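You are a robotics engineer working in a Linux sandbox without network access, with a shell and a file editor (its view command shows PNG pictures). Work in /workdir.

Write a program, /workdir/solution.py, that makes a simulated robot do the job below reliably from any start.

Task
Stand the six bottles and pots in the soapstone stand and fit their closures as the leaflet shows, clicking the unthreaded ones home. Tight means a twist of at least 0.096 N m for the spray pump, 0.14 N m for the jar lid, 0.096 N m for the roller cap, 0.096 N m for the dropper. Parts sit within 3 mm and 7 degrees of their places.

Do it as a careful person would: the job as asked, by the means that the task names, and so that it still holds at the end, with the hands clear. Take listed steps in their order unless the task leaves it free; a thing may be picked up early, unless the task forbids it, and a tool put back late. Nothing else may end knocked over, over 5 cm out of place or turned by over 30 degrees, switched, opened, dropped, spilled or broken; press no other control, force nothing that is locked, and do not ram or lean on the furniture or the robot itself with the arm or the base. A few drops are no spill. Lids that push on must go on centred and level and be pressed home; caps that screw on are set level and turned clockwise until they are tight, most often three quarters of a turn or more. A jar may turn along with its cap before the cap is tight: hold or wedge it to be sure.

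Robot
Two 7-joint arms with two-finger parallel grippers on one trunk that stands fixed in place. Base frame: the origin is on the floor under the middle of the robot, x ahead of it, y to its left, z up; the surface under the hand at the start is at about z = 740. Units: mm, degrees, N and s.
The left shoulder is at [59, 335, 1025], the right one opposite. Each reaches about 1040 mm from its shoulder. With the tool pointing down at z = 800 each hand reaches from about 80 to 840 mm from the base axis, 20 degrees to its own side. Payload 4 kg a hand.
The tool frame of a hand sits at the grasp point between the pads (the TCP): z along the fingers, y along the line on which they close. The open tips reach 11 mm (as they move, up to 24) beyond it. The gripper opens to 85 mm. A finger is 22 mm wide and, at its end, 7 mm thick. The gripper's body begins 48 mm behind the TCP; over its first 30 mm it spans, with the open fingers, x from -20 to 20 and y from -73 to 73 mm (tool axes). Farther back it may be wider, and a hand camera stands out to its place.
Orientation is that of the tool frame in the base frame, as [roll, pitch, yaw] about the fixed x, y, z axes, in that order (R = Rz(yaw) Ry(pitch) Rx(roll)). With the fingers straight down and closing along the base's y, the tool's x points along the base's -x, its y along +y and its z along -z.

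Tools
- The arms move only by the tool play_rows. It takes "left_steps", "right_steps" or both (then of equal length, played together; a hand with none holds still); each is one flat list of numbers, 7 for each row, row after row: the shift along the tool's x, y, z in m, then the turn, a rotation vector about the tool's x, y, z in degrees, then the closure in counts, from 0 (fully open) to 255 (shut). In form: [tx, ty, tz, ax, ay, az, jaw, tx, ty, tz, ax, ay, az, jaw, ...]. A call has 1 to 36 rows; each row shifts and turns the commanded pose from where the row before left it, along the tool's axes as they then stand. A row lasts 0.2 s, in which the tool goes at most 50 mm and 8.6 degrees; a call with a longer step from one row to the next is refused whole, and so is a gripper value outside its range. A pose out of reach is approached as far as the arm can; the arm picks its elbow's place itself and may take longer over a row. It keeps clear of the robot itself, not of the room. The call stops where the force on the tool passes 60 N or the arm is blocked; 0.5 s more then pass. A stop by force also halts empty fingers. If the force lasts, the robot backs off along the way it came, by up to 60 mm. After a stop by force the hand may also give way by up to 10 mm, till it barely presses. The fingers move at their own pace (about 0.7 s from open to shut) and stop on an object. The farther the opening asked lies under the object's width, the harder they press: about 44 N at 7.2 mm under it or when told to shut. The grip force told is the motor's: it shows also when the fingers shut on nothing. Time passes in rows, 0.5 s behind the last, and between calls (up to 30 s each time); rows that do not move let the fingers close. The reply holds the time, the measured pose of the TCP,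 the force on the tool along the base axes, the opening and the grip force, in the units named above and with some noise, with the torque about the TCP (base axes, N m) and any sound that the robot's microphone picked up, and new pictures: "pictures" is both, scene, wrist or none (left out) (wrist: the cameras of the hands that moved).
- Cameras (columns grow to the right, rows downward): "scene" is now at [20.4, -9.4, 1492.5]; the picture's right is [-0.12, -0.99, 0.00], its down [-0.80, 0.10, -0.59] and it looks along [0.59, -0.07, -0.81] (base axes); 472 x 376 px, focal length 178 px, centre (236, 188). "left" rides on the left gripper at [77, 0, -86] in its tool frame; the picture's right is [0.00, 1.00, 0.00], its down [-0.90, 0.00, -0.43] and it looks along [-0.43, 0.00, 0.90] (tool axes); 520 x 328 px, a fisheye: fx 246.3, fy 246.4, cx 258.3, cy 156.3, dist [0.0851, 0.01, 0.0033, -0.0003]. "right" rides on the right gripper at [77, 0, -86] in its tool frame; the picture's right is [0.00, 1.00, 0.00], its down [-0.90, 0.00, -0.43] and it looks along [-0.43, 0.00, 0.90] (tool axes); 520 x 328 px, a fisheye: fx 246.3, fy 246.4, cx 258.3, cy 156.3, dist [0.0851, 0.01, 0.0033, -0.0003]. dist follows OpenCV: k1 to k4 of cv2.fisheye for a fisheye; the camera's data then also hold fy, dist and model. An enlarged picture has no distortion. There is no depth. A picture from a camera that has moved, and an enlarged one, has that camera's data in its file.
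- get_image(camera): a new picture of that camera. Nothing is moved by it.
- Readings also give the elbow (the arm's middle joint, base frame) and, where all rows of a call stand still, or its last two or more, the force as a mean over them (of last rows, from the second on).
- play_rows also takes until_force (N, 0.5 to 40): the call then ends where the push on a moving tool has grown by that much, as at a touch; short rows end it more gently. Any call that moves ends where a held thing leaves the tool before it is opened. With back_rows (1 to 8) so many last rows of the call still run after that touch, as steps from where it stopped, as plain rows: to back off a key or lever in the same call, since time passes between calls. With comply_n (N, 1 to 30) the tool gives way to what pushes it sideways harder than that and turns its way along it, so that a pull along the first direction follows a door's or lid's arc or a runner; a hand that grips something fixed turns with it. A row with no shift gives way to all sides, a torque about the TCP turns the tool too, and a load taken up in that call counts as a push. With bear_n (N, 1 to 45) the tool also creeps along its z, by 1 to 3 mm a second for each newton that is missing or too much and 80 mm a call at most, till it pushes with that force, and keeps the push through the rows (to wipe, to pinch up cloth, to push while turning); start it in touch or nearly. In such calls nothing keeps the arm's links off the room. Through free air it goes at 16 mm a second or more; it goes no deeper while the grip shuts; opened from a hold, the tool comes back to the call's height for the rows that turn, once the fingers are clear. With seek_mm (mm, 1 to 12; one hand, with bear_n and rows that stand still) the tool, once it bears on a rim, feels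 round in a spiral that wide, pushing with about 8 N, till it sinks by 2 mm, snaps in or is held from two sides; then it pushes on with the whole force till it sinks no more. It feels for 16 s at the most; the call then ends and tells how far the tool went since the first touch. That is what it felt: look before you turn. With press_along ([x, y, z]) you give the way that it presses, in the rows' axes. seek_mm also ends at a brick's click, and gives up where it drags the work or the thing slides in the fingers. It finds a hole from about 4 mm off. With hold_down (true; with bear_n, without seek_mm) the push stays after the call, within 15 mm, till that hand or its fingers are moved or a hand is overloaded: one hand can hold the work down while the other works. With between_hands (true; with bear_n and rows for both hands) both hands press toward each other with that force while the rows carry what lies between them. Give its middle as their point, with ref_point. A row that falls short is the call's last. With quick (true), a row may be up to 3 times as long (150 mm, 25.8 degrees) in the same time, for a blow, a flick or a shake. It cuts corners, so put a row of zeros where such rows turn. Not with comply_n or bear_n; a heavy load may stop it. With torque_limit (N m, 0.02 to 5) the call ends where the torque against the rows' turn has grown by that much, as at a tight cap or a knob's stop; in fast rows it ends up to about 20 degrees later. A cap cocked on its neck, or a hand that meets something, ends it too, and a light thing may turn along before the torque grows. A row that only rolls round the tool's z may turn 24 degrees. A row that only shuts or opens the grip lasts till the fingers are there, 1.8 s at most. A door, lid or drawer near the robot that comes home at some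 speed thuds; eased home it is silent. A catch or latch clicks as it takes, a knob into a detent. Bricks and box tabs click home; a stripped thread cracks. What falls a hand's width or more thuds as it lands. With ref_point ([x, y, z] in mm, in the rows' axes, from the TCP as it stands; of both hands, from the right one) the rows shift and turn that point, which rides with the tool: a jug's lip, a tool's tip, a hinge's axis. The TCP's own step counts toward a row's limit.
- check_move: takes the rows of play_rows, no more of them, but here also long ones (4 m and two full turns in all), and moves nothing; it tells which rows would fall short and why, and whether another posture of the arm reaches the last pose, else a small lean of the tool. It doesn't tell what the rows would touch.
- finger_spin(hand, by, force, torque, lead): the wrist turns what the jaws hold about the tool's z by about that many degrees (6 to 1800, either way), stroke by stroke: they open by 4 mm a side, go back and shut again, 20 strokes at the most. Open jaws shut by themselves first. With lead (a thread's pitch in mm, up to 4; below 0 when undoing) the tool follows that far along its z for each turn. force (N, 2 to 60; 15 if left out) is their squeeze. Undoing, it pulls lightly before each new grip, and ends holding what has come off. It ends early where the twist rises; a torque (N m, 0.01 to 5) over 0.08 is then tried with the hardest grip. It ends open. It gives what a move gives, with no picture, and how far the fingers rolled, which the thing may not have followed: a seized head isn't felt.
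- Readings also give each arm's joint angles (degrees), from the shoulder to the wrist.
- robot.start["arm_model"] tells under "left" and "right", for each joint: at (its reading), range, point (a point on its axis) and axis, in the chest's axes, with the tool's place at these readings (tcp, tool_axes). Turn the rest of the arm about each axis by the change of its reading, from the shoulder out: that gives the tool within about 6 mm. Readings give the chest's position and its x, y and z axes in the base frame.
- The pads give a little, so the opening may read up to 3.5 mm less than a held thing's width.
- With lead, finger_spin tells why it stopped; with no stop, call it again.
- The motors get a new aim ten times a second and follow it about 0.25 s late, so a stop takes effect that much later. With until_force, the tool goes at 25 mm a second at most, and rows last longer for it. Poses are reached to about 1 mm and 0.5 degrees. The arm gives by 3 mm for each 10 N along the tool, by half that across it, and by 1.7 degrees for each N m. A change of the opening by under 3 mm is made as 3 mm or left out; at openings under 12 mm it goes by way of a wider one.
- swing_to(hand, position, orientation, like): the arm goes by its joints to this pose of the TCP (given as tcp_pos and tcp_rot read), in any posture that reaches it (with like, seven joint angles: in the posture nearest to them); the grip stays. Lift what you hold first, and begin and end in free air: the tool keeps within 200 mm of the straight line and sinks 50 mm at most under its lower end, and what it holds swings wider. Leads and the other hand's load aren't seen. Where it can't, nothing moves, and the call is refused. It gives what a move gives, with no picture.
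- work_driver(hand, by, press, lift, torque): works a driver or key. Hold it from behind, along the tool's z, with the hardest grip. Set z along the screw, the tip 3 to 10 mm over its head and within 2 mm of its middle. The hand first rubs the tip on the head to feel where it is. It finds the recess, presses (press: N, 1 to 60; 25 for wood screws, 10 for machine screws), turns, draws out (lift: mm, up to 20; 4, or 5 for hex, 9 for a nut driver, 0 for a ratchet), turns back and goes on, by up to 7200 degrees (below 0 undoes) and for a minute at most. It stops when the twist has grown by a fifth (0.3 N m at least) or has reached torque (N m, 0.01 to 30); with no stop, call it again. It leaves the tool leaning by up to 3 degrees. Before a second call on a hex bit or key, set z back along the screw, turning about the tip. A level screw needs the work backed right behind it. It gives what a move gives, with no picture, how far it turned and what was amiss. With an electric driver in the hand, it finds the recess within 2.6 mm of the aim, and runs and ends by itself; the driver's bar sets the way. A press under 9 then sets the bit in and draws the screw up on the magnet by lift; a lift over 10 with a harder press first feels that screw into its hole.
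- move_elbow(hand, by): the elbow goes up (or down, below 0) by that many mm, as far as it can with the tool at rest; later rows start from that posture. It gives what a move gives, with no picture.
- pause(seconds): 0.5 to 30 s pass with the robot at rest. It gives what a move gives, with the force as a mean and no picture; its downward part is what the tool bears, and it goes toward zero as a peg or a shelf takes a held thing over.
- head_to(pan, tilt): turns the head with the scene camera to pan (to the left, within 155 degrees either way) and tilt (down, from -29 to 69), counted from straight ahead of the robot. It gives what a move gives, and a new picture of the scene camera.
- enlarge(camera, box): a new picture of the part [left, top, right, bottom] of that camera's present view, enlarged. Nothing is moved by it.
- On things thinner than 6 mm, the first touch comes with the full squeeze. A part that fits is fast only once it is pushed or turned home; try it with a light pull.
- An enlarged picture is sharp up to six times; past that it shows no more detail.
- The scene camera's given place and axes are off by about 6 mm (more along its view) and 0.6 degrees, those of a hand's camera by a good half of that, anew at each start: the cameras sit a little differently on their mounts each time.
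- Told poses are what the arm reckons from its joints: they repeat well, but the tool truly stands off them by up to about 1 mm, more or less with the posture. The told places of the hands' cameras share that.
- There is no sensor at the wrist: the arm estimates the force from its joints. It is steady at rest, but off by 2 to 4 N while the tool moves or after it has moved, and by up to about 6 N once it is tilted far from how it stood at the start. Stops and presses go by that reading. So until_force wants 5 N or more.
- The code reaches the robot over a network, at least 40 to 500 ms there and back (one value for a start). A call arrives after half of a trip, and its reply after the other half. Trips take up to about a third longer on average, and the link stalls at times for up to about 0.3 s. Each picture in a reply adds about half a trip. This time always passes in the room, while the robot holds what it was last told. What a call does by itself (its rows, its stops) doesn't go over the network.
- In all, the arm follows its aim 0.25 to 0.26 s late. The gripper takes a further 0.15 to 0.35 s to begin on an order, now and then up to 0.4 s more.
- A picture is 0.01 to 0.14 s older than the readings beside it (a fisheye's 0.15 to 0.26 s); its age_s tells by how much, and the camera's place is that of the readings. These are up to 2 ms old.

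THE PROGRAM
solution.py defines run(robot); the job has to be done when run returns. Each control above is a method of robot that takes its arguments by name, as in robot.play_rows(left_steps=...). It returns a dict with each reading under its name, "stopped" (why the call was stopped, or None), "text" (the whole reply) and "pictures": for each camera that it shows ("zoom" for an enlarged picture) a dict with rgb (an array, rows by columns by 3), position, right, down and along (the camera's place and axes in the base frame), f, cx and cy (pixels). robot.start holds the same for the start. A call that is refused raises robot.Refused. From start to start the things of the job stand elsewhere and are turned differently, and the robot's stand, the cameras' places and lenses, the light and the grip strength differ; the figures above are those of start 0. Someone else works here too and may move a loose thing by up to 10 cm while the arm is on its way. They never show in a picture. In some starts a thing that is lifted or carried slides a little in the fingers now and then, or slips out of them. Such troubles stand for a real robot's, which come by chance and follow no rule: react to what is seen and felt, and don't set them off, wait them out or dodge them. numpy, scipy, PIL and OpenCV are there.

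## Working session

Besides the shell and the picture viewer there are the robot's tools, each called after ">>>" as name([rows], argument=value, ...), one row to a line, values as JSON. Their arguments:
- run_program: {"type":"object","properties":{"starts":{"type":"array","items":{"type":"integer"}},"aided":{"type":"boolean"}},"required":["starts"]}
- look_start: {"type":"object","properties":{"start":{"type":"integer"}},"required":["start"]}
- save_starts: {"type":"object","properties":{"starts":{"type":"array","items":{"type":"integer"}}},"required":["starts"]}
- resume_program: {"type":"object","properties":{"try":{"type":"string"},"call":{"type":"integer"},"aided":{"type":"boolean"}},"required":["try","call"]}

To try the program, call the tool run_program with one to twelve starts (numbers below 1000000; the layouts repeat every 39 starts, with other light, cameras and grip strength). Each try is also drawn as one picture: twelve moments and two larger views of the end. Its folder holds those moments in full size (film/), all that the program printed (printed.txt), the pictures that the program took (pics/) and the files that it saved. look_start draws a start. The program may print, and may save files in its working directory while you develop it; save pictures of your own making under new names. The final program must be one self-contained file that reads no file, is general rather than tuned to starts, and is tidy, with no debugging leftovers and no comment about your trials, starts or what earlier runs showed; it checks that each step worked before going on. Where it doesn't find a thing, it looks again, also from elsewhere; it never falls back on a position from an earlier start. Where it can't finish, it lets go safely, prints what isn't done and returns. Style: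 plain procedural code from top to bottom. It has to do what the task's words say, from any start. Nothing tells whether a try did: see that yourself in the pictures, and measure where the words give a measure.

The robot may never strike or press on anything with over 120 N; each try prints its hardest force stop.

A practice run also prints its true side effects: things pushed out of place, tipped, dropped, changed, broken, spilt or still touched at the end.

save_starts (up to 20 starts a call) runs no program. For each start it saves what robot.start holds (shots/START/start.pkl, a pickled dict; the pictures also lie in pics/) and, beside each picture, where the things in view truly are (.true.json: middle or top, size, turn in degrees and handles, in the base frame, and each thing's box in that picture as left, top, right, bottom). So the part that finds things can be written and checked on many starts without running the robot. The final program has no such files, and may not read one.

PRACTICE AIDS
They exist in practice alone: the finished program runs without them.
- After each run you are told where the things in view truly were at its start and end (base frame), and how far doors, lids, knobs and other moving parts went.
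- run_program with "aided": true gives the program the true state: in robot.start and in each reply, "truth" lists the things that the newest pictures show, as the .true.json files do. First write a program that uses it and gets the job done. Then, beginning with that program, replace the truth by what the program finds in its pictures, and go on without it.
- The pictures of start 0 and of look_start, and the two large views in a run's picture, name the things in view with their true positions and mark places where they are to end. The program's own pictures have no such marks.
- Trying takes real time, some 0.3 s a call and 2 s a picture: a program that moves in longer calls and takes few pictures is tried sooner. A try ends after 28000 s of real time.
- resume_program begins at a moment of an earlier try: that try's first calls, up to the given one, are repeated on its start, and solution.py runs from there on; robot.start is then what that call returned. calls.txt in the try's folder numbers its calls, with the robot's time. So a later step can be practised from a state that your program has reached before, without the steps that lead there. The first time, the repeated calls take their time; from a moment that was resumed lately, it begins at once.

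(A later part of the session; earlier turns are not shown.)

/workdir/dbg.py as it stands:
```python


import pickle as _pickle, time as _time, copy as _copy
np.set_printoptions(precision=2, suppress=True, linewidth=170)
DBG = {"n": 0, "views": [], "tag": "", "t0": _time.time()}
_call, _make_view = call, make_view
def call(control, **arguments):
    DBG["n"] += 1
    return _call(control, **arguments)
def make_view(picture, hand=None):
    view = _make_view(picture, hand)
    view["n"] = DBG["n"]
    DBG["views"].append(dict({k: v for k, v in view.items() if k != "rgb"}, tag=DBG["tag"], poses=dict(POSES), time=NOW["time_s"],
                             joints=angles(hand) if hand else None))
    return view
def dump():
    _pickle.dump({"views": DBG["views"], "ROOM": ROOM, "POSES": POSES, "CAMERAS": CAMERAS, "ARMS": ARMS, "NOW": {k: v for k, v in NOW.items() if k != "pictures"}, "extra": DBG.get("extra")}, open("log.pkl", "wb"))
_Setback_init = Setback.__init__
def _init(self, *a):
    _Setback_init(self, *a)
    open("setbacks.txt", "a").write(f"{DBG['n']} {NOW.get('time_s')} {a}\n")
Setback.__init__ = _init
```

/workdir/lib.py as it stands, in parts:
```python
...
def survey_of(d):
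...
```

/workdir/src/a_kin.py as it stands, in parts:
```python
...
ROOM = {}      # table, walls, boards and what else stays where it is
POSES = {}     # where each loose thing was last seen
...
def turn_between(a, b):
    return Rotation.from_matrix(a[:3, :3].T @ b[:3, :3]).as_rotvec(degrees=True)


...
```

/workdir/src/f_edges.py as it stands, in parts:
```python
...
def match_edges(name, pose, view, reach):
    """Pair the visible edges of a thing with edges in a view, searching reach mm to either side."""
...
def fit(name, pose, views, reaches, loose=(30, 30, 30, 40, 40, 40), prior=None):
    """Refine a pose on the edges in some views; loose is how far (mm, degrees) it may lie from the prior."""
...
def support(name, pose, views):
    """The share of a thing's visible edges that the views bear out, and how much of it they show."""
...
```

```bash
cd /workdir && cat > t21.py <<'E'
exec(open('lib.py').read())
L,V=survey_of('010_start9')
for i,v in enumerate(V):
    S=POSES['stand'];m=match_edges('stand',S,v,4)
    if m['seen']>.3:
        P=fit('stand',S,[v],(5,3,2,1),(10,10,.01,.01,.01,3));m=match_edges('stand',P,v,1)
        print(i,v['hand'],(m['world'].mean(0)-v['pose'][:3,3]).round(),P[:3,3]-S[:3,3],turn_between(S,P)[2].round(2),np.round(support('stand',P,[v]),2),v['joints'].round())
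b=ROOM['boards'][0]
for i,v in enumerate(V):
    m=match_edges('board',b,v,4)
    for k,s in enumerate(([1,0,0],[0,1,0],[-1,0,0],[0,-1,0])):
        ok=(m['outward']@s>.5)&(m['strength']>10)
        if ok.sum()>4 and k==0: print(i,k,(m['world'][ok].mean(0)-v['pose'][:3,3]).round(),(m['offsets'][ok]/m['scale']).round(1))
E
python3 t21.py
```

```text
1 left [ 139.  -55. -326.] [ 0.07  1.13 -0.  ] 0.69 [0.86 0.53] [  31.   22.  -47.  106.   48.   61. -100.]
3 left [  67.  -73. -326.] [ 0.06  0.18 -0.  ] 0.69 [0.86 0.78] [ 35.  27. -22.  92.  38.  53. -75.]
5 left [ -10.  -91. -326.] [ 0.27 -0.72 -0.  ] 0.69 [0.87 0.32] [ 38.  37.  -0.  71.  19.  53. -47.]
13 left [  43. -214. -327.] [ 1.27  0.46 -0.  ] 0.65 [0.81 0.44] [ 26.  10.  -2. 115.  20.  35. -42.]
15 left [ 133. -209. -326.] [1.33 1.02 0.  ] 0.7 [0.88 0.42] [ 35.  -6.  -9. 131.  26.  38. -62.]
24 right [ 131.   56. -328.] [-0.23 -1.28 -0.  ] -0.04 [0.91 0.5 ] [  -4.   12.  -70.  121. -135.  -52.   88.]
26 right [  48.   49. -328.] [-0.12 -0.17  0.  ] -0.01 [0.85 0.56] [  22.   17.  -21.  107. -146.  -43.  116.]
27 right [  73.  -30. -328.] [-0.08  0.05 -0.  ] -0.04 [0.87 0.4 ] [  22.   17.  -21.  107. -146.  -43.  116.]
34 right [ -13.  185. -329.] [0.72 0.57 0.  ] 0.06 [0.85 0.33] [ 5. 22.  0. 97.  3. 36. -7.]
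36 right [  69.  199. -328.] [1.03 0.05 0.  ] -0.04 [0.86 0.75] [  8.   5.   1. 120.   7.  30. -13.]
38 right [ 141.  214. -329.] [ 0.84 -0.92  0.  ] -0.06 [0.89 0.51] [ 10. -15.  -3. 138.   8.  33. -19.]
4 0 [ 153.  207. -340.] [-1.1 -1.2 -1.3 -1.4 -1.5 -1.6 -1.6 -1.7 -1.7 -1.8 -1.8 -1.9 -1.9 -2.1 -2.1 -2.3 -2.4 -2.5]
6 0 [  34.  207. -340.] [-1.5 -1.6 -1.7 -1.8 -1.9 -1.9 -2.  -2.1 -2.1 -2.3 -2.4 -2.4 -2.4 -2.5 -2.7 -2.8 -2.8 -2.9]
8 0 [  33.   88. -340.] [-0.2 -0.2 -0.3 -0.5 -0.3 -0.4 -0.4 -0.4 -0.7 -0.7 -0.7 -0.7 -0.8 -0.9 -0.9 -1.  -1.1 -1.2 -1.2 -1.3 -1.4 -1.5 -1.5]
9 0 [  33.  -28. -340.] [ 0.4  0.3  0.1  0.1 -0.  -0.1 -0.2 -0.1]
10 0 [ 154.   88. -340.] [-0.  -0.  -0.1 -0.4 -0.4 -0.4 -0.5 -0.5 -0.6 -0.6 -0.6 -0.6 -0.6 -0.7 -1.  -1.1 -1.1 -1.1 -1.1 -1.2 -1.2 -1.4 -1.4]
11 0 [ 154.  -28. -340.] [ 0.3  0.3  0.3  0.2  0.2 -0.1 -0.  -0. ]
21 0 [ 152. -135. -340.] [ 1.9  1.8  1.6  1.5  1.5  1.3  1.3  1.3  1.3  1.2  1.   1.   1.   1.   0.8  0.8  0.7  0.7  0.7  0.6  0.6  0.5  0.5  0.3  0.3  0.3  0.2  0.1 -0.  -0. ]
23 0 [  33. -135. -341.] [ 1.8  1.6  1.5  1.5  1.4  1.3  1.3  1.3  1.1  1.   0.9  1.1  0.8  0.7  0.7  0.8  0.5  0.5  0.6  0.6  0.5  0.3  0.2  0.2  0.1  0.1 -0.  -0.1 -0.2 -0.3]
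28 0 [ 151.  249. -342.] [2.9 2.8 2.8 2.9 3.  3.1 3.1 3.2]
30 0 [  32.  249. -342.] [2.  2.1 2.1 2.2 2.3 2.2 2.4 2.5]
```

```bash
cd /workdir; ls; wc -l src/*.py; cat mk.sh; cat src/a_kin.py src/b_shapes.py
```

```text
__pycache__
dbg.py
dev.py
lib.py
lib0.py
mk.sh
mos.py
pics
runs
shots
solution.py
src
start0
t1.py
t10.py
t11.py
t12.py
t13.py
t14.py
t15.py
t16.py
t17.py
t18.py
t19.py
t2.py
t20.py
t21.py
t3.py
t4.py
t5.py
t6.py
t7.py
t8.py
t9.py
tab.py
x1.py
x2.py
x3.py
x4.py
xlib.py
  153 src/a_kin.py
  219 src/b_shapes.py
  209 src/c_motion.py
   82 src/d_camera.py
   76 src/e_room.py
  153 src/f_edges.py
  217 src/g_find.py
   92 src/g_look.py
 1201 total
#!/bin/sh
cd /workdir && cat src/[a-x]_*.py dbg.py "$@" > solution.py && python3 -m py_compile solution.py
import cv2
import numpy as np
from scipy import ndimage, optimize
from scipy.spatial.transform import Rotation

HANDS = ("left", "right")
UP = np.array([0.0, 0.0, 1.0])
TABLE = 740.0
REST = {"left": [300, 320, 1080], "right": [280, -540, 1080]}
LINK = {}      # the robot
NOW = {}       # its newest readings
ARMS = {}      # joint axes of each arm
CAMERAS = {}   # lens, mount and measured correction of each hand's camera
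ROOM = {}      # table, walls, boards and what else stays where it is
POSES = {}     # where each loose thing was last seen
HELD = {}      # hand: (part, its pose in the tool frame)
JAWS = {}      # hand: opening asked for


class Setback(Exception):
    """A step did not go as planned."""


def unit(v):
    v = np.asarray(v, float)
    return v / np.maximum(np.linalg.norm(v, axis=-1, keepdims=True), 1e-12)


def turn(vector):
    """Rotation matrix of a rotation vector in degrees."""
    return Rotation.from_rotvec(np.asarray(vector, float), degrees=True).as_matrix()


def frame(rotation, position):
    pose = np.eye(4)
    pose[:3, :3] = rotation
    pose[:3, 3] = position
    return pose


def shifted(pose, shift):
    return frame(pose[:3, :3], pose[:3, 3] + shift)


def placed(pose, points):
    return np.asarray(points, float) @ pose[:3, :3].T + pose[:3, 3]


def inverse(pose):
    return frame(pose[:3, :3].T, -pose[:3, :3].T @ pose[:3, 3])


def angle_between(a, b):
    return float(np.degrees(np.arccos(np.clip(unit(a) @ unit(b), -1, 1))))


def turn_between(a, b):
    return Rotation.from_matrix(a[:3, :3].T @ b[:3, :3]).as_rotvec(degrees=True)


def hand_down(yaw, lean=0.0):
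    """Fingers down, camera toward the heading yaw; a positive lean raises the camera's side."""
    return turn([0, 0, yaw]) @ turn([0, -lean, 0]) @ np.diag([1.0, -1.0, -1.0])


def learn_arms(start):
    chest = np.array(start["chest position"], float)
    axes = np.array(start["chest axes"], float)
    for hand in HANDS:
        model = start["arm_model"][hand]
        ARMS[hand] = {"at": np.array(model["at"], float), "range": np.array(model["range"], float),
                      "point": np.array(model["point"]) @ axes + chest,
                      "axis": unit(np.array(model["axis"]) @ axes),
                      "tcp": np.array(model["tcp"]) @ axes + chest,
                      "tool": (np.array(model["tool_axes"]) @ axes).T}


def forward(hand, joints):
    """Joint points, joint axes, TCP and tool axes for a batch of joint readings."""
    arm = ARMS[hand]
    count = len(joints)
    rotation = np.tile(np.eye(3), (count, 1, 1))
    shift = np.zeros((count, 3))
    points, axes = np.zeros((count, 7, 3)), np.zeros((count, 7, 3))
    change = np.radians(joints - arm["at"])
    for i in range(7):
        x, y, z = arm["axis"][i]
        cross = np.array([[0, -z, y], [z, 0, -x], [-y, x, 0]])
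        points[:, i] = rotation @ arm["point"][i] + shift
        axes[:, i] = rotation @ arm["axis"][i]
        angle = change[:, i, None, None]
        rotation = rotation @ (np.eye(3) + np.sin(angle) * cross + (1 - np.cos(angle)) * (cross @ cross))
        shift = points[:, i] - rotation @ arm["point"][i]
    return points, axes, rotation @ arm["tcp"] + shift, rotation @ arm["tool"]


def solve_joints(hand, poses, joints, rounds=12, free=np.ones(7)):
    """Least-change joint angles for a batch of tool poses, and what each misses by."""
    joints = np.array(joints, float)
    for _ in range(rounds):
        points, axes, tcp, tool = forward(hand, joints)
        twist = Rotation.from_matrix(poses[:, :3, :3] @ tool.transpose(0, 2, 1)).as_rotvec()
        error = np.concatenate([(poses[:, :3, 3] - tcp) / 300, twist], axis=1)
        miss = 300 * np.linalg.norm(error, axis=1)
        if miss.max() < 0.2:
            break
        jacobian = np.concatenate([np.cross(axes, tcp[:, None] - points) / 300, axes], axis=2) * free[:, None]
        gram = jacobian.transpose(0, 2, 1) @ jacobian + 1e-3 * np.eye(6)
        step = (jacobian @ np.linalg.solve(gram, error[..., None]))[..., 0]
        joints += np.degrees(step / np.maximum(1, np.abs(step).max(axis=1, keepdims=True) / 0.6))
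        joints[:, 3] = np.maximum(joints[:, 3], 3)
    return joints, miss


def postures(hand, poses, swivel):
    """Elbow-up joint angles for a batch of tool poses, once for each way that the wrist can bend."""
    arm = ARMS[hand]
    upper, lower, end = np.linalg.norm(np.diff([*arm["point"][[1, 3, 5]], arm["tcp"]], axis=0), axis=1)
    wrist = poses[:, :3, 3] - poses[:, :3, 2] * end
    out = wrist - arm["point"][1]
    span = np.linalg.norm(out, axis=1)
    bend = np.arccos(np.clip((span ** 2 - upper ** 2 - lower ** 2) / (2 * upper * lower), -0.9, 0.99))
    ahead, aside = (lower * np.sin(bend) * part(np.radians(swivel)) for part in (np.cos, np.sin))
    along = upper + lower * np.cos(bend)
    joints = np.zeros((len(poses), 7))
    joints[:, 1] = np.arccos(np.clip(out[:, 2] / np.hypot(along, ahead), -1, 1)) - np.arctan2(ahead, along)
    outward = along * np.sin(joints[:, 1]) + ahead * np.cos(joints[:, 1])
    joints[:, 0] = np.arctan2(out[:, 1], out[:, 0]) + np.arctan2(aside, outward)
    joints[:, 2], joints[:, 3] = np.radians(swivel), bend
    joints = np.degrees(joints)
    joints[:, [0, 2]] *= np.sign(arm["axis"][0, 2])
    axes, _, tool = forward(hand, joints)[1:]
    basis = np.stack([np.cross(axes[:, 5], axes[:, 4]), axes[:, 5], axes[:, 4]], axis=2)
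    rest = basis.transpose(0, 2, 1) @ poses[:, :3, :3] @ tool.transpose(0, 2, 1) @ basis
    joints[:, 4:] = np.degrees([np.arctan2(rest[:, 1, 2], rest[:, 0, 2]), np.arccos(np.clip(rest[:, 2, 2], -1, 1)),
                                np.arctan2(rest[:, 2, 1], -rest[:, 2, 0])]).T
    joints, miss = solve_joints(hand, poses, joints, 5, np.array([1.0, 1, 0, 1, 1, 1, 1]))
    both = np.array([joints, joints * [1, 1, 1, 1, 1, -1, 1] + [0, 0, 0, 0, 180, 0, 180]])
    both = (both + 180) % 360 - 180
    return both, np.where(miss < 1, joint_room(hand, both), -1)


def joint_room(hand, joints):
    """Degrees left to the nearest joint limit."""
    low, high = ARMS[hand]["range"].T
    return np.minimum(joints - low, high - joints).min(axis=-1)


def tool_poses(hand, joints):
    tcp, tool = forward(hand, joints)[2:]
    poses = np.tile(np.eye(4), (len(joints), 1, 1))
    poses[:, :3, :3], poses[:, :3, 3] = tool, tcp
    return poses


def bottle(half, corner, shoulder, neck, height):
    """Outline of a square bottle as rings (height, half width, corner radius)."""
    return [(0, half - 2, corner - 1), (2, half, corner), (shoulder - 4, half, corner),
            (shoulder - 1.2, half - 1.6, corner), (shoulder, neck, neck), (height, neck, neck)]


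def lathed(*profile):
    """Outline of a round thing from (height, radius) pairs."""
    return [(z, r, r) for z, r in profile]


PARTS = {
    "almond oil bottle": dict(rings=bottle(16, 5.5, 54, 8.6, 68), mouth=(68, 6.3)),
    "roller bottle": dict(rings=bottle(13, 4.5, 59, 8.1, 72), mouth=(72, 6.2)),
    "rose water bottle": dict(rings=bottle(18, 6, 72, 8.6, 86), mouth=(86, 6.3)),
    "powder shaker": dict(rings=bottle(21, 7.5, 50, 16.7, 62), mouth=(62, 14.6)),
    "kohl pot": dict(rings=bottle(15, 5, 32, 7.7, 40), mouth=(40, 5)),
    "cream jar": dict(rings=bottle(24, 8.5, 23, 21.2, 34), mouth=(34, 18.5)),
    "spray pump": dict(rings=lathed((0, 1.5), (54, 1.5), (59, 4.3), (62, 4.3), (62, 13), (77.3, 13), (79.5, 11),
                                    (79.5, 10), (85, 10), (86, 9), (86, 2), (94, 2))),
    "spray nozzle": dict(rings=lathed((0, 7.5), (12.5, 7.5), (14, 6.2)), mouth=(0, 3)),
    "spray cap": dict(rings=lathed((0, 13), (24, 13), (26, 11.3)), mouth=(0, 11)),
    "roller ball insert": dict(rings=lathed((0, 4.3), (1.5, 5.7), (7, 5.7), (7, 8.5), (9.5, 8.5), (9.5, 7.25),
                                            (16.5, 7.25), (18.3, 5.5), (18.3, 4.2), (20, 3), (21, 0.8))),
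    "roller cap": dict(rings=lathed((0, 11.8), (28.3, 11.8), (30, 10.3)), mouth=(0, 10)),
    "dropper": dict(rings=lathed((0, 1.5), (10, 3.2), (46, 3.2), (46, 12.4), (62, 12.4), (64, 10.5), (64, 8),
                                 (66, 8), (68, 6.3), (82, 7), (88.5, 5), (90, 3))),
    "inner disc": dict(rings=lathed((0, 17), (3, 18), (3, 20.5), (5, 20.5), (5, 5.8), (13, 5.8), (14, 5))),
    "jar lid": dict(rings=lathed((0, 25), (22, 25), (24, 23.3)), mouth=(0, 22.5)),
    "kohl stick": dict(rings=lathed((0, 1.1), (2, 1.5), (20, 1.5), (24, 3.6), (28, 3.6), (28, 7.2), (41, 7.2),
                                    (44.5, 4), (49.5, 5), (55, 0.3))),
    "sifter": dict(rings=lathed((0, 13), (1.5, 14), (6, 14), (6, 17), (13, 17), (14, 16.2))),
    "shaker cap": dict(rings=lathed((0, 21), (20, 21), (22, 19.4)), mouth=(0, 18)),
}
SLEEVES = {"long sleeve": lathed((0, 8), (66, 8)), "wide sleeve": lathed((0, 9), (46, 9)),
           "short sleeve": lathed((0, 8), (28, 8)), "ring": lathed((0, 10.5), (8, 10.5))}
PARTS.update({name: dict(rings=rings, mouth=(rings[-1][0], rings[-1][1] - 4)) for name, rings in SLEEVES.items()})

# A colour is a stretch between two tints, taken against the stand's, and a tolerance.
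WHITE = (0.01, 0.07, 0.06, -0.02, 0.05)
GOLD = (0.08, -0.62, 0.3, -1.0, 0.1)
WOOD = (0.2, -0.22, 0.33, -0.42, 0.07)
COLOURS = {"almond oil bottle": (0.45, -0.3, 0.6, -0.9, 0.08), "roller bottle": (-0.12, 0.45, -0.45, 0.85, 0.15),
           "rose water bottle": (0.4, 0.18, 0.62, 0.28, 0.08), "powder shaker": (0.17, -0.7, 0.4, -1.8, 0.12),
           "kohl pot": (0, 0.1, 0.04, 0.03, 0.12), "cream jar": (0.02, 0.05, 0.07, -0.15, 0.05), "spray pump": WHITE,
           "spray nozzle": (0.85, 0.36, 1.35, 0.65, 0.13), "spray cap": (0.17, 0.13, 0.25, 0.09, 0.05),
           "roller ball insert": WHITE, "roller cap": (-0.03, 0.08, 0.04, 0, 0.04), "dropper": (0, 0.1, 0.04, 0.03, 0.12),
           "inner disc": (-0.22, -0.15, -0.36, -0.27, 0.06), "jar lid": GOLD, "kohl stick": GOLD, "sifter": WHITE,
           "shaker cap": (0.42, -0.3, 0.75, -0.9, 0.09), **dict.fromkeys(SLEEVES, WOOD)}
DARK = ("kohl pot", "dropper")
POCKETS = {"almond oil bottle": (82, 38), "roller bottle": (0, 38), "rose water bottle": (-82, 38),
           "powder shaker": (82, -30), "kohl pot": (0, -30), "cream jar": (-82, -30)}
STAND = {"half": (125, 70), "high": 23, "depth": 15}
BOARD = {"half": (145, 140), "high": 10, "rim": 4}
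LEAFLET = {"high": 310, "lean": 12}


def prism(pose, half_x, half_y, low, high, corner=0.0):
    """A rounded box along a pose's z, as one row: axes, centre, half sizes, corner radius."""
    centre = placed(pose, [0, 0, (low + high) / 2])
    return np.r_[pose[:3, :3].ravel(), centre, half_x, half_y, (high - low) / 2, corner]


def prism_distance(points, prisms):
    """Signed distances of points (..., n, 3) from prisms (..., 16)."""
    axes = prisms[..., :9].reshape(prisms.shape[:-1] + (3, 3))
    local = np.abs((points - prisms[..., None, 9:12]) @ axes) - prisms[..., None, 12:15]
    corner = prisms[..., None, 15]
    x, y, z = local[..., 0] + corner, local[..., 1] + corner, local[..., 2]
    side = np.hypot(np.maximum(x, 0), np.maximum(y, 0)) + np.minimum(np.maximum(x, y), 0) - corner
    return np.hypot(np.maximum(side, 0), np.maximum(z, 0)) + np.minimum(np.maximum(side, z), 0)


def blocked(points, directions, prisms, margin=0.0):
    """Which rays from points along directions run into one of the prisms."""
    if len(prisms) == 0:
        return np.zeros(len(points), bool)
    axes, half = prisms[:, :9].reshape(-1, 3, 3), prisms[:, None, 12:15] + margin
    start, way = (points - prisms[:, None, 9:12]) @ axes, directions @ axes + 1e-9
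    ends = (-half - start) / way, (half - start) / way
    near, far = np.minimum(*ends).max(axis=2), np.maximum(*ends).min(axis=2)
    radius = (np.linalg.norm(prisms[:, 12:14] - prisms[:, 15:], axis=1) + prisms[:, 15] + margin)[:, None]
    start, way = start[..., :2], way[..., :2]
    speed = (way * way).sum(axis=2) + 1e-12
    middle = -(start * way).sum(axis=2) / speed
    spread = middle ** 2 - ((start * start).sum(axis=2) - radius ** 2) / speed
    chord = np.sqrt(np.maximum(spread, 0))
    near, far = np.maximum(np.maximum(near, middle - chord), 0), np.minimum(np.minimum(far, middle + chord), 1)
    return ((spread > 0) & (far > near)).any(axis=0)


def part_prisms(name, pose):
    if name == "stand":
        return [prism(pose, *STAND["half"], -STAND["high"], 0)]
    stack = []
    rings = PARTS[name]["rings"]
    for below, above in zip(rings[:-1], rings[1:]):
        _, half, corner = max(below, above, key=lambda ring: ring[1])
        if above[0] - below[0] < 0.1:
            continue
        if stack and abs(stack[-1][2] - half) < 1.7:
            stack[-1][1:] = [above[0], *max(stack[-1][2:], [half, corner])]
        else:
            stack.append([below[0], above[0], half, corner])
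    return [prism(pose, half, half, low, high, corner) for low, high, half, corner in stack]


def ring_points(rings):
    """Points round each ring, the outward directions there and the length that each point stands for."""
    rings = np.array(rings, float)
    flat, corner = (rings[:, 1] - rings[:, 2])[:, None, None], rings[:, 2, None, None]
    square = flat.max() > 0
    bends = np.radians(np.linspace(0, 90, 6) if square else np.arange(0, 90, 7.5))
    outward, offsets = np.c_[np.cos(bends), np.sin(bends)], np.ones((len(bends), 2))
    if square:
        outward = np.r_[outward, np.tile([0, 1], (6, 1))]
        offsets = np.r_[offsets, np.c_[np.linspace(1, -1, 8)[1:-1], np.ones(6)]]
    quarters = [turn([0, 0, 90 * k])[:2, :2].T for k in range(4)]
    outward, offsets = (np.concatenate([rows @ quarter for quarter in quarters]) for rows in (outward, offsets))
    level = np.broadcast_to(rings[:, 0, None, None], (len(rings), len(outward), 1))
    points = np.concatenate([flat * offsets + corner * outward, level], axis=2)
    lengths = np.linalg.norm(np.roll(points, 1, axis=1) - np.roll(points, -1, axis=1), axis=2) / 2
    return points, np.c_[outward, np.zeros(len(outward))], lengths


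def prepare_shape(shape):
    """Add to a shape the surface points and normals that drawing and fitting it need."""
    rings = np.array(shape["rings"], float)
    points, outward, lengths = ring_points(rings)
    rise = np.diff(points, axis=0)
    sides = unit(outward * rise[..., 2:] - UP * (rise * outward).sum(axis=2, keepdims=True))
    cap = np.broadcast_to(UP, (1,) + outward.shape)
    shape.update(rings=rings, points=points, outward=outward, lengths=lengths, height=rings[-1, 0],
                 normals=np.concatenate([-cap, sides, cap]), radius=rings[:, 1].max(),
                 square=bool((rings[:, 1] > rings[:, 2]).any()))
    fine = np.arange(0.25, shape["height"], 0.5)
    shape["middle"] = UP * np.average(fine, weights=np.interp(fine, rings[:, 0], rings[:, 1]) ** 2)
    below, above = shape["normals"][:-1], shape["normals"][1:]
    shape["folds"] = np.degrees(np.arctan2(above[..., 2], (above * outward).sum(axis=2))
                                - np.arctan2(below[..., 2], (below * outward).sum(axis=2)))
    levels = np.linspace(0.03, 0.97, 14) * shape["height"]
    slices = np.stack([levels] + [np.interp(levels, rings[:, 0], rings[:, k]) for k in (1, 2)], axis=1)
    shape["skin"] = np.concatenate([points[:, ::4], ring_points(slices)[0][:, ::4]]).reshape(-1, 3)
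    shape["core"] = np.array([prism(np.eye(4), half - 0.3, half - 0.3, a[0] + 0.2, b[0] - 0.2, corner - 0.3)
                              for a, b in zip(rings[:-1], rings[1:]) if b[0] - a[0] > 0.5
                              for half, corner in [min(a[1:], b[1:], key=lambda ring: ring[0])]])


def tip_reach(opening):
    """How far the fingertips stand out beyond the TCP at an opening."""
    return np.sqrt(57.5 ** 2 - (opening / 2 - 5.7) ** 2) - 33


def box_points(pose, half_x, half_y, low, high):
    steps = np.linspace(-1, 1, 6)
    grid = np.stack(np.meshgrid(steps, steps, steps), axis=-1).reshape(-1, 3)
    shell = grid[np.abs(grid).max(axis=1) == 1]
    return placed(pose, shell * [half_x, half_y, (high - low) / 2] + [0, 0, (low + high) / 2])


def link_box(start, end, half_x, half_y):
    """A finger link between two points (y, z) of the tool frame."""
    run = np.subtract(end, start)
    rotation = turn([np.degrees(np.arctan2(-run[0], run[1])), 0, 0])
    return frame(rotation, [0, *start]), half_x, half_y, -half_y, np.linalg.norm(run) + half_y


def gripper_boxes(opening):
    """The hand in its tool frame as boxes; the first four are the fingers' ends."""
    tip, gap = tip_reach(opening), opening / 2
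    swing = np.radians(43) * (1 - opening / 85.3)
    knuckle = np.array([30.6 + 31.8 * np.cos(swing - 0.13), -83.5 + 31.8 * np.sin(swing - 0.13)])
    boxes = []
    for half_x, near, far, low, high in ((11, 0, 7.3, -38, 0), (7, 7, 14, -38, -4), (12, 1, 20, -52, -37)):
        boxes += [(frame(np.eye(3), [0, side * (gap + (near + far) / 2), tip]), half_x, (far - near) / 2, low, high)
                  for side in (1, -1)]
    for side in (np.array([1, 1]), np.array([-1, 1])):
        boxes.append(link_box(knuckle * side, [gap + 25.5, tip - 51] * side, 15, 7))
        boxes.append(link_box([13.2, -77.5] * side, [gap + 7.5, tip - 44.5] * side, 19.5, 6.5))
        boxes.append((frame(np.eye(3), [0, 22 * side[0], 0]), 16, 22, -98, -47))
    for yaw in (0, 45, 90, 135):
        boxes.append((frame(turn([0, 0, yaw]), [0, 0, 0]), 37, 15, -150, -97))
    boxes.append((frame(np.eye(3), [-44, 0, 0]), 12, 17, -122, -78))
    boxes.append((frame(turn([0, -25.4, 0]), [81, 0, -99]), 14, 14, -14, 14))
    boxes.append((frame(np.eye(3), [52, 0, 0]), 18, 6, -128, -100))
    boxes += [(frame(np.eye(3), [57, y, 0]), 23, 24, -164, -136) for y in (-23, 23)]
    return boxes


def nearest(poses, clusters, prisms, far=30.0):
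    """Least distance, up to far, between prisms and each cluster of points carried by each pose."""
    gaps = np.full((len(poses), len(clusters)), far)
    centres = clusters.mean(axis=1)
    radii = np.linalg.norm(clusters - centres[:, None], axis=2).max(axis=1)
    reach = (np.linalg.norm(centres, axis=1) + radii).max()
    prisms = prisms[prism_distance(poses[:, :3, 3], prisms).min(axis=1) < reach + far]
    if len(prisms):
        middles = (centres @ poses[:, :3, :3].transpose(0, 2, 1) + poses[:, None, :3, 3]).reshape(-1, 3)
        rough = prism_distance(middles, prisms).reshape(len(prisms), len(poses), -1) - radii
        which, pose, cluster = np.nonzero(rough < far)
        for at in range(0, len(which), 2000):
            w, p, c = which[at:at + 2000], pose[at:at + 2000], cluster[at:at + 2000]
            points = clusters[c] @ poses[p, :3, :3].transpose(0, 2, 1) + poses[p, None, :3, 3]
            np.minimum.at(gaps, (p, c), prism_distance(points, prisms[w]).min(axis=1))
    return gaps


def hand_points(opening):
    return np.array([box_points(*box) for box in gripper_boxes(opening)])


def arm_balls(hand, joints):
    """Centres of a chain of balls that fills the arm from the shoulder to the gripper."""
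    points = forward(hand, np.asarray(joints, float))[0]
    corners = points[:, [1, 3, 5, 6]]
    return np.concatenate([corners[:, i, None] + np.linspace(0, 1, count)[:, None] *
                           (corners[:, i + 1] - corners[:, i])[:, None] for i, count in enumerate((9, 9, 6))], axis=1)
```

```bash
cd /workdir; cat src/c_motion.py src/d_camera.py
```

```text
def call(control, **arguments):
    try:
        reply = getattr(LINK["robot"], control)(**arguments)
    except LINK["robot"].Refused as refusal:
        raise Setback(f"{control} was refused: {refusal}")
    NOW.update(reply)
    return reply


def tool(hand):
    return frame(Rotation.from_euler("xyz", NOW[hand + "_tcp_rot"], degrees=True).as_matrix(), NOW[hand + "_tcp_pos"])


def angles(hand):
    return np.array(NOW[hand + "_joint angles"], float)


def width(hand):
    return float(np.clip(NOW[hand + "_gripper_width"], 0, 85))


def other(hand):
    return HANDS[hand == "left"]


def arm_prisms(hand):
    """An arm with a wide berth round it, for the other arm to keep away from."""
    points = forward(hand, angles(hand)[None])[0][0]
    corners = [*points[[1, 3, 5]], tool(hand)[:3, 3]]
    rows = []
    for start, end, radius in zip(corners[:-1], corners[1:], (85, 85, 125)):
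        axes = Rotation.align_vectors([end - start], [UP])[0].as_matrix()
        rows.append(prism(frame(axes, start), radius, radius, -60, np.linalg.norm(end - start) + 45, radius))
    return rows


def obstacles(hand, skip=()):
    rows = list(ROOM["fixtures"].values()) + arm_prisms(other(hand))
    for name, pose in POSES.items():
        if name not in skip:
            rows += part_prisms(name, pose)
    return np.array(rows)


def part_clusters(name, pose):
    skin = PARTS[name]["skin"]
    thirds = np.array_split(skin[np.argsort(skin[:, 2], kind="stable")], 3)
    return placed(pose, [third[np.linspace(0, len(third) - 1, 152).astype(int)] for third in thirds])


def carried(hand):
    """Clusters of points on the hand and on what it holds, in the tool frame."""
    clusters = hand_points(width(hand))
    return np.concatenate([clusters, part_clusters(*HELD[hand])]) if hand in HELD else clusters


def arm_gaps(hand, joints, prisms):
    balls = arm_balls(hand, joints)
    prisms = prisms[prisms[:, 12:15].max(axis=1) > 25]
    gaps = prism_distance(balls.reshape(-1, 3), prisms).min(axis=0).reshape(len(joints), -1)
    return gaps.min(axis=1) - 50


def path_gaps(hand, joints, prisms):
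    gaps = nearest(tool_poses(hand, joints), carried(hand), prisms).min(axis=1)
    return np.minimum(gaps, arm_gaps(hand, joints, prisms) - 8)


def best_postures(hand, poses, near, prisms):
    """For each tool pose the handiest joint angles and a cost, which is infinite out of reach."""
    poses = np.asarray(poses)
    best, cost = np.zeros((len(poses), 7)), np.full(len(poses), np.inf)
    for swivel in (0, 22, -22, 45, -45, 70, -70):
        todo = np.nonzero(cost > abs(swivel) / 30)[0]
        for joints, room in zip(*postures(hand, poses[todo], swivel)) if len(todo) else ():
            gap = np.full(len(todo), -1.0)
            if (room > 6).any():
                gap[room > 6] = arm_gaps(hand, joints[room > 6], prisms)
            price = (abs(swivel) / 30 + np.abs(joints - near).max(axis=1) / 120 + np.maximum(0, 20 - room) / 7
                     + np.maximum(0, 45 - gap) / 12 + np.maximum(0, 20 - np.abs(joints[:, 5])) / 12
                     + np.maximum(0, 32 - joints[:, 3]) / 6)
            better = (gap > 20) & (joints[:, 3] > 18) & (price < cost[todo])
            best[todo[better]], cost[todo[better]] = joints[better], price[better]
    return best, cost


def between(start, end, step=10.0, angle=4.0):
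    """Poses along the straight way from start to end, both included."""
    twist, shift = turn_between(start, end), end[:3, 3] - start[:3, 3]
    count = int(max(1, np.ceil(np.linalg.norm(shift) / step), np.ceil(np.linalg.norm(twist) / angle)))
    return np.array([frame(start[:3, :3] @ turn(twist * share), start[:3, 3] + shift * share)
                     for share in np.linspace(0, 1, count + 1)])


def follow(hand, joints, start, end):
    """The joint angles that rows from start to end will pass through, or None where the arm can't follow."""
    path = [np.asarray(joints, float)]
    least = min(2, joint_room(hand, path[0]) - 1.5)
    for pose in between(start, end, 12, 5)[1:]:
        joints, miss = solve_joints(hand, pose[None], path[-1][None], 6)
        if miss[0] > 1 or joint_room(hand, joints[0]) < least or joints[0, 3] < min(12, path[0][3] - 1):
            return None
        path.append(joints[0])


def play(hand, rows, **options):
    """Play rows of shift (mm) and turn (degrees); returns the last reply."""
    counts = int(round(np.clip(255 * (1 - JAWS[hand] / 85), 0, 255)))
    for at in range(0, len(rows), 36):
        steps = [float(x) for row in rows[at:at + 36] for x in (*np.divide(row[:3], 1000), *row[3:], counts)]
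        reply = call("play_rows", **{hand + "_steps": steps}, **options)
        if reply["stopped"]:
            break
    return reply


def rows_between(start, end, step, angle):
    poses = between(start, end, step, angle)
    return [[*(inverse(a) @ b)[:3, 3], *turn_between(a, b)] for a, b in zip(poses[:-1], poses[1:])]


def check_arrival(hand, goal, reply):
    if reply["stopped"] or np.linalg.norm(tool(hand)[:3, 3] - goal[:3, 3]) > 4 or \
            np.linalg.norm(turn_between(tool(hand), goal)) > 3:
        raise Setback(f"the {hand} hand did not get there: {reply['stopped']}")


def glide(hand, goal, step=40.0, angle=8.0):
    check_arrival(hand, goal, play(hand, rows_between(tool(hand), goal, step, angle)))


def feel(hand, goal, force, step=4.0):
    """Go straight toward a goal; True if something was touched on the way."""
    return bool(play(hand, rows_between(tool(hand), goal, step, 2), until_force=force)["stopped"])


def set_jaws(hand, opening):
    JAWS[hand] = opening
    return play(hand, [np.zeros(6)])


def swing(hand, joints, goal):
    """Go by the joints, in pieces so short that the arm keeps to the way that was checked."""
    start = angles(hand)
    pieces = int(np.abs(joints - start)[:6].max() // 70) + 1
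    for share in np.arange(1, pieces + 1) / pieces:
        like = start + share * (joints - start)
        pose = goal if share == 1 else tool_poses(hand, like[None])[0]
        check_arrival(hand, pose, call("swing_to", hand=hand, position=pose[:3, 3].tolist(), like=like.tolist(),
                                       orientation=Rotation.from_matrix(pose[:3, :3]).as_euler("xyz", True).tolist()))


def joint_line(hand, start, end):
    coarse = tool_poses(hand, np.linspace(start, end, 9))[:, :3, 3]
    length = np.linalg.norm(np.diff(coarse, axis=0), axis=1).sum() + 2.5 * np.abs(end - start).max()
    return np.linspace(start, end, int(length / 12) + 2)


def route(hand, joints, start, goal, posture, prisms):
    """Legs (pose, joint angles or None for a straight line) that lead clear of everything, or None."""
    ends = path_gaps(hand, np.array([joints, posture]), prisms)
    margins = np.minimum(ends - 1.5, 12)
    straight = follow(hand, joints, start, goal) if np.abs(posture - joints).max() < 60 else None
    if straight is not None and np.abs(straight[-1] - posture).max() < 14 and \
            path_gaps(hand, straight, prisms).min() > max(margins.min(), 5):
        return [(goal, None)]
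    for rise in (0, 50, 110, 180, 260):
        level = min(start[2, 3], goal[2, 3]) + rise
        tops = [shifted(pose, UP * max(0, level - pose[2, 3])) for pose in (start, goal)]
        lifts = [follow(hand, *leg) for leg in zip((joints, posture), (start, goal), tops)]
        if any(lift is None or path_gaps(hand, lift, prisms).min() < margin for lift, margin in zip(lifts, margins)):
            continue
        if path_gaps(hand, joint_line(hand, lifts[0][-1], lifts[1][-1]), prisms).min() > 12:
            return [(tops[0], None), (tops[1], lifts[1][-1]), (goal, None)]
    return None


def travel(hand, goal, posture=None):
    """Bring the hand to a pose in free air without touching anything."""
    prisms = obstacles(hand)
    if posture is None:
        posture, cost = (row[0] for row in best_postures(hand, [goal], angles(hand), prisms))
        if not np.isfinite(cost):
            raise Setback(f"the {hand} hand can't reach {goal[:3, 3].round()}")
    legs = route(hand, angles(hand), tool(hand), goal, posture, prisms)
    side = 1 if hand == "left" else -1
    for stop in [frame(hand_down(yaw), [420, side * y, 1080]) for y in (130, 260) for yaw in (0, 90, -90)]:
        if legs is None:
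            middle = postures(hand, stop[None], 0)[0][0, 0]
            halves = [route(hand, angles(hand), tool(hand), stop, middle, prisms),
                      route(hand, middle, stop, goal, posture, prisms)]
            legs = None if None in halves else halves[0] + halves[1]
    if legs is None:
        raise Setback(f"the {hand} hand has no free way to {goal[:3, 3].round()}")
    for pose, joints in legs:
        if joints is not None:
            swing(hand, joints, pose)
        elif np.linalg.norm(pose[:3, 3] - tool(hand)[:3, 3]) > 2 or np.linalg.norm(turn_between(pose, tool(hand))) > 1:
            glide(hand, pose)


def rest(hand):
    """Take an arm out of the way, to its own side."""
    goal = frame(hand_down(0, -10), REST[hand])
    if np.linalg.norm(tool(hand)[:3, 3] - goal[:3, 3]) > 20:
        travel(hand, goal)


def camera_pose(picture):
    left, _, right = np.linalg.svd(np.stack([picture["right"], picture["down"], picture["along"]], axis=1))
    return frame(left @ right, picture["position"])


def learn_cameras(start):
    for hand in HANDS:
        picture = start["pictures"][hand]
        CAMERAS[hand] = {"mount": inverse(tool(hand)) @ camera_pose(picture), "fix": np.eye(4),
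                         "f": np.array([picture["f"], picture["fy"]]), "dist": np.array(picture["dist"], float),
                         "centre": np.array([picture["cx"], picture["cy"]]), "size": picture["rgb"].shape[1::-1]}


def make_view(picture, hand=None):
    view = {"rgb": picture["rgb"], "f": picture["f"], "centre": np.array([picture["cx"], picture["cy"]]),
            "told": camera_pose(picture), "pose": camera_pose(picture), "hand": hand}
    if hand:
        view.update(pose=view["told"] @ CAMERAS[hand]["fix"], tool=tool(hand), opening=width(hand))
    return view


def project(view, points):
    local = (points - view["pose"][:3, 3]) @ view["pose"][:3, :3]
    return view["centre"] + view["f"] * local[..., :2] / np.maximum(local[..., 2:], 1)


def inside(view, pixels, border=2):
    return ((pixels > border) & (pixels < np.array(view["rgb"].shape[1::-1]) - border)).all(axis=-1)


def sample(image, pixels, border=cv2.BORDER_REPLICATE):
    """The image's values at an array of pixel places."""
    flat = (pixels.reshape(-1, 2) - 0.5).astype(np.float32)
    grid = np.concatenate([flat, np.zeros((1024 - len(flat) % 1024, 2), np.float32)]).reshape(-1, 1024, 2)
    values = cv2.remap(image, grid, None, cv2.INTER_LINEAR, borderMode=border)
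    return values.reshape((-1,) + image.shape[2:])[:len(flat)].reshape(pixels.shape[:-1] + image.shape[2:])


def snap(hand, box):
    return make_view(call("enlarge", camera=hand, box=[int(round(x)) for x in box])["pictures"]["zoom"], hand)


def photograph(hand, points):
    """An enlarged picture of the hand's camera that just takes in some points."""
    camera = CAMERAS[hand]
    local = placed(inverse(tool(hand) @ camera["mount"] @ camera["fix"]), points)
    angle = np.arctan2(np.linalg.norm(local[:, :2], axis=1), local[:, 2])
    bent = angle * np.polyval([*camera["dist"][::-1], 1], angle ** 2)
    pixels = camera["centre"] + camera["f"] * unit(local[:, :2]) * bent[:, None]
    half = np.clip(np.ptp(pixels, axis=0).max() / 2, 36, 150)
    middle = np.clip((pixels.min(axis=0) + pixels.max(axis=0)) / 2, half + 1, np.array(camera["size"]) - half - 1)
    return snap(hand, [*(middle - half), *(middle + half)])


def settle():
    call("pause", seconds=0.5)


def ball(centre, radius):
    return centre + radius * np.r_[np.eye(3), -np.eye(3)]


def viewpoint(hand, target, distance, yaw, lean):
    """The tool pose at which the camera faces a target from some distance."""
    camera = frame(hand_down(yaw, lean), [0, 0, 0]) @ CAMERAS[hand]["mount"]
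    return frame(hand_down(yaw, lean), target - distance * camera[:3, 2] - camera[:3, 3])


def colours(view):
    """Brightness and two colour differences, a little smoothed."""
    if "colours" not in view:
        mix = np.array([[0.3, 0.4, 0.3], [0.9, -0.9, 0], [0.45, 0.45, -0.9]], np.float32)
        view["colours"] = cv2.GaussianBlur(view["rgb"].astype(np.float32) @ mix.T, (0, 0), 0.8)
    return view["colours"]


def tint(rgb):
    """Log ratios red to green and blue to green."""
    logs = np.log(np.asarray(rgb, np.float32) + 6)
    return logs[..., [0, 2]] - logs[..., 1:2]
```

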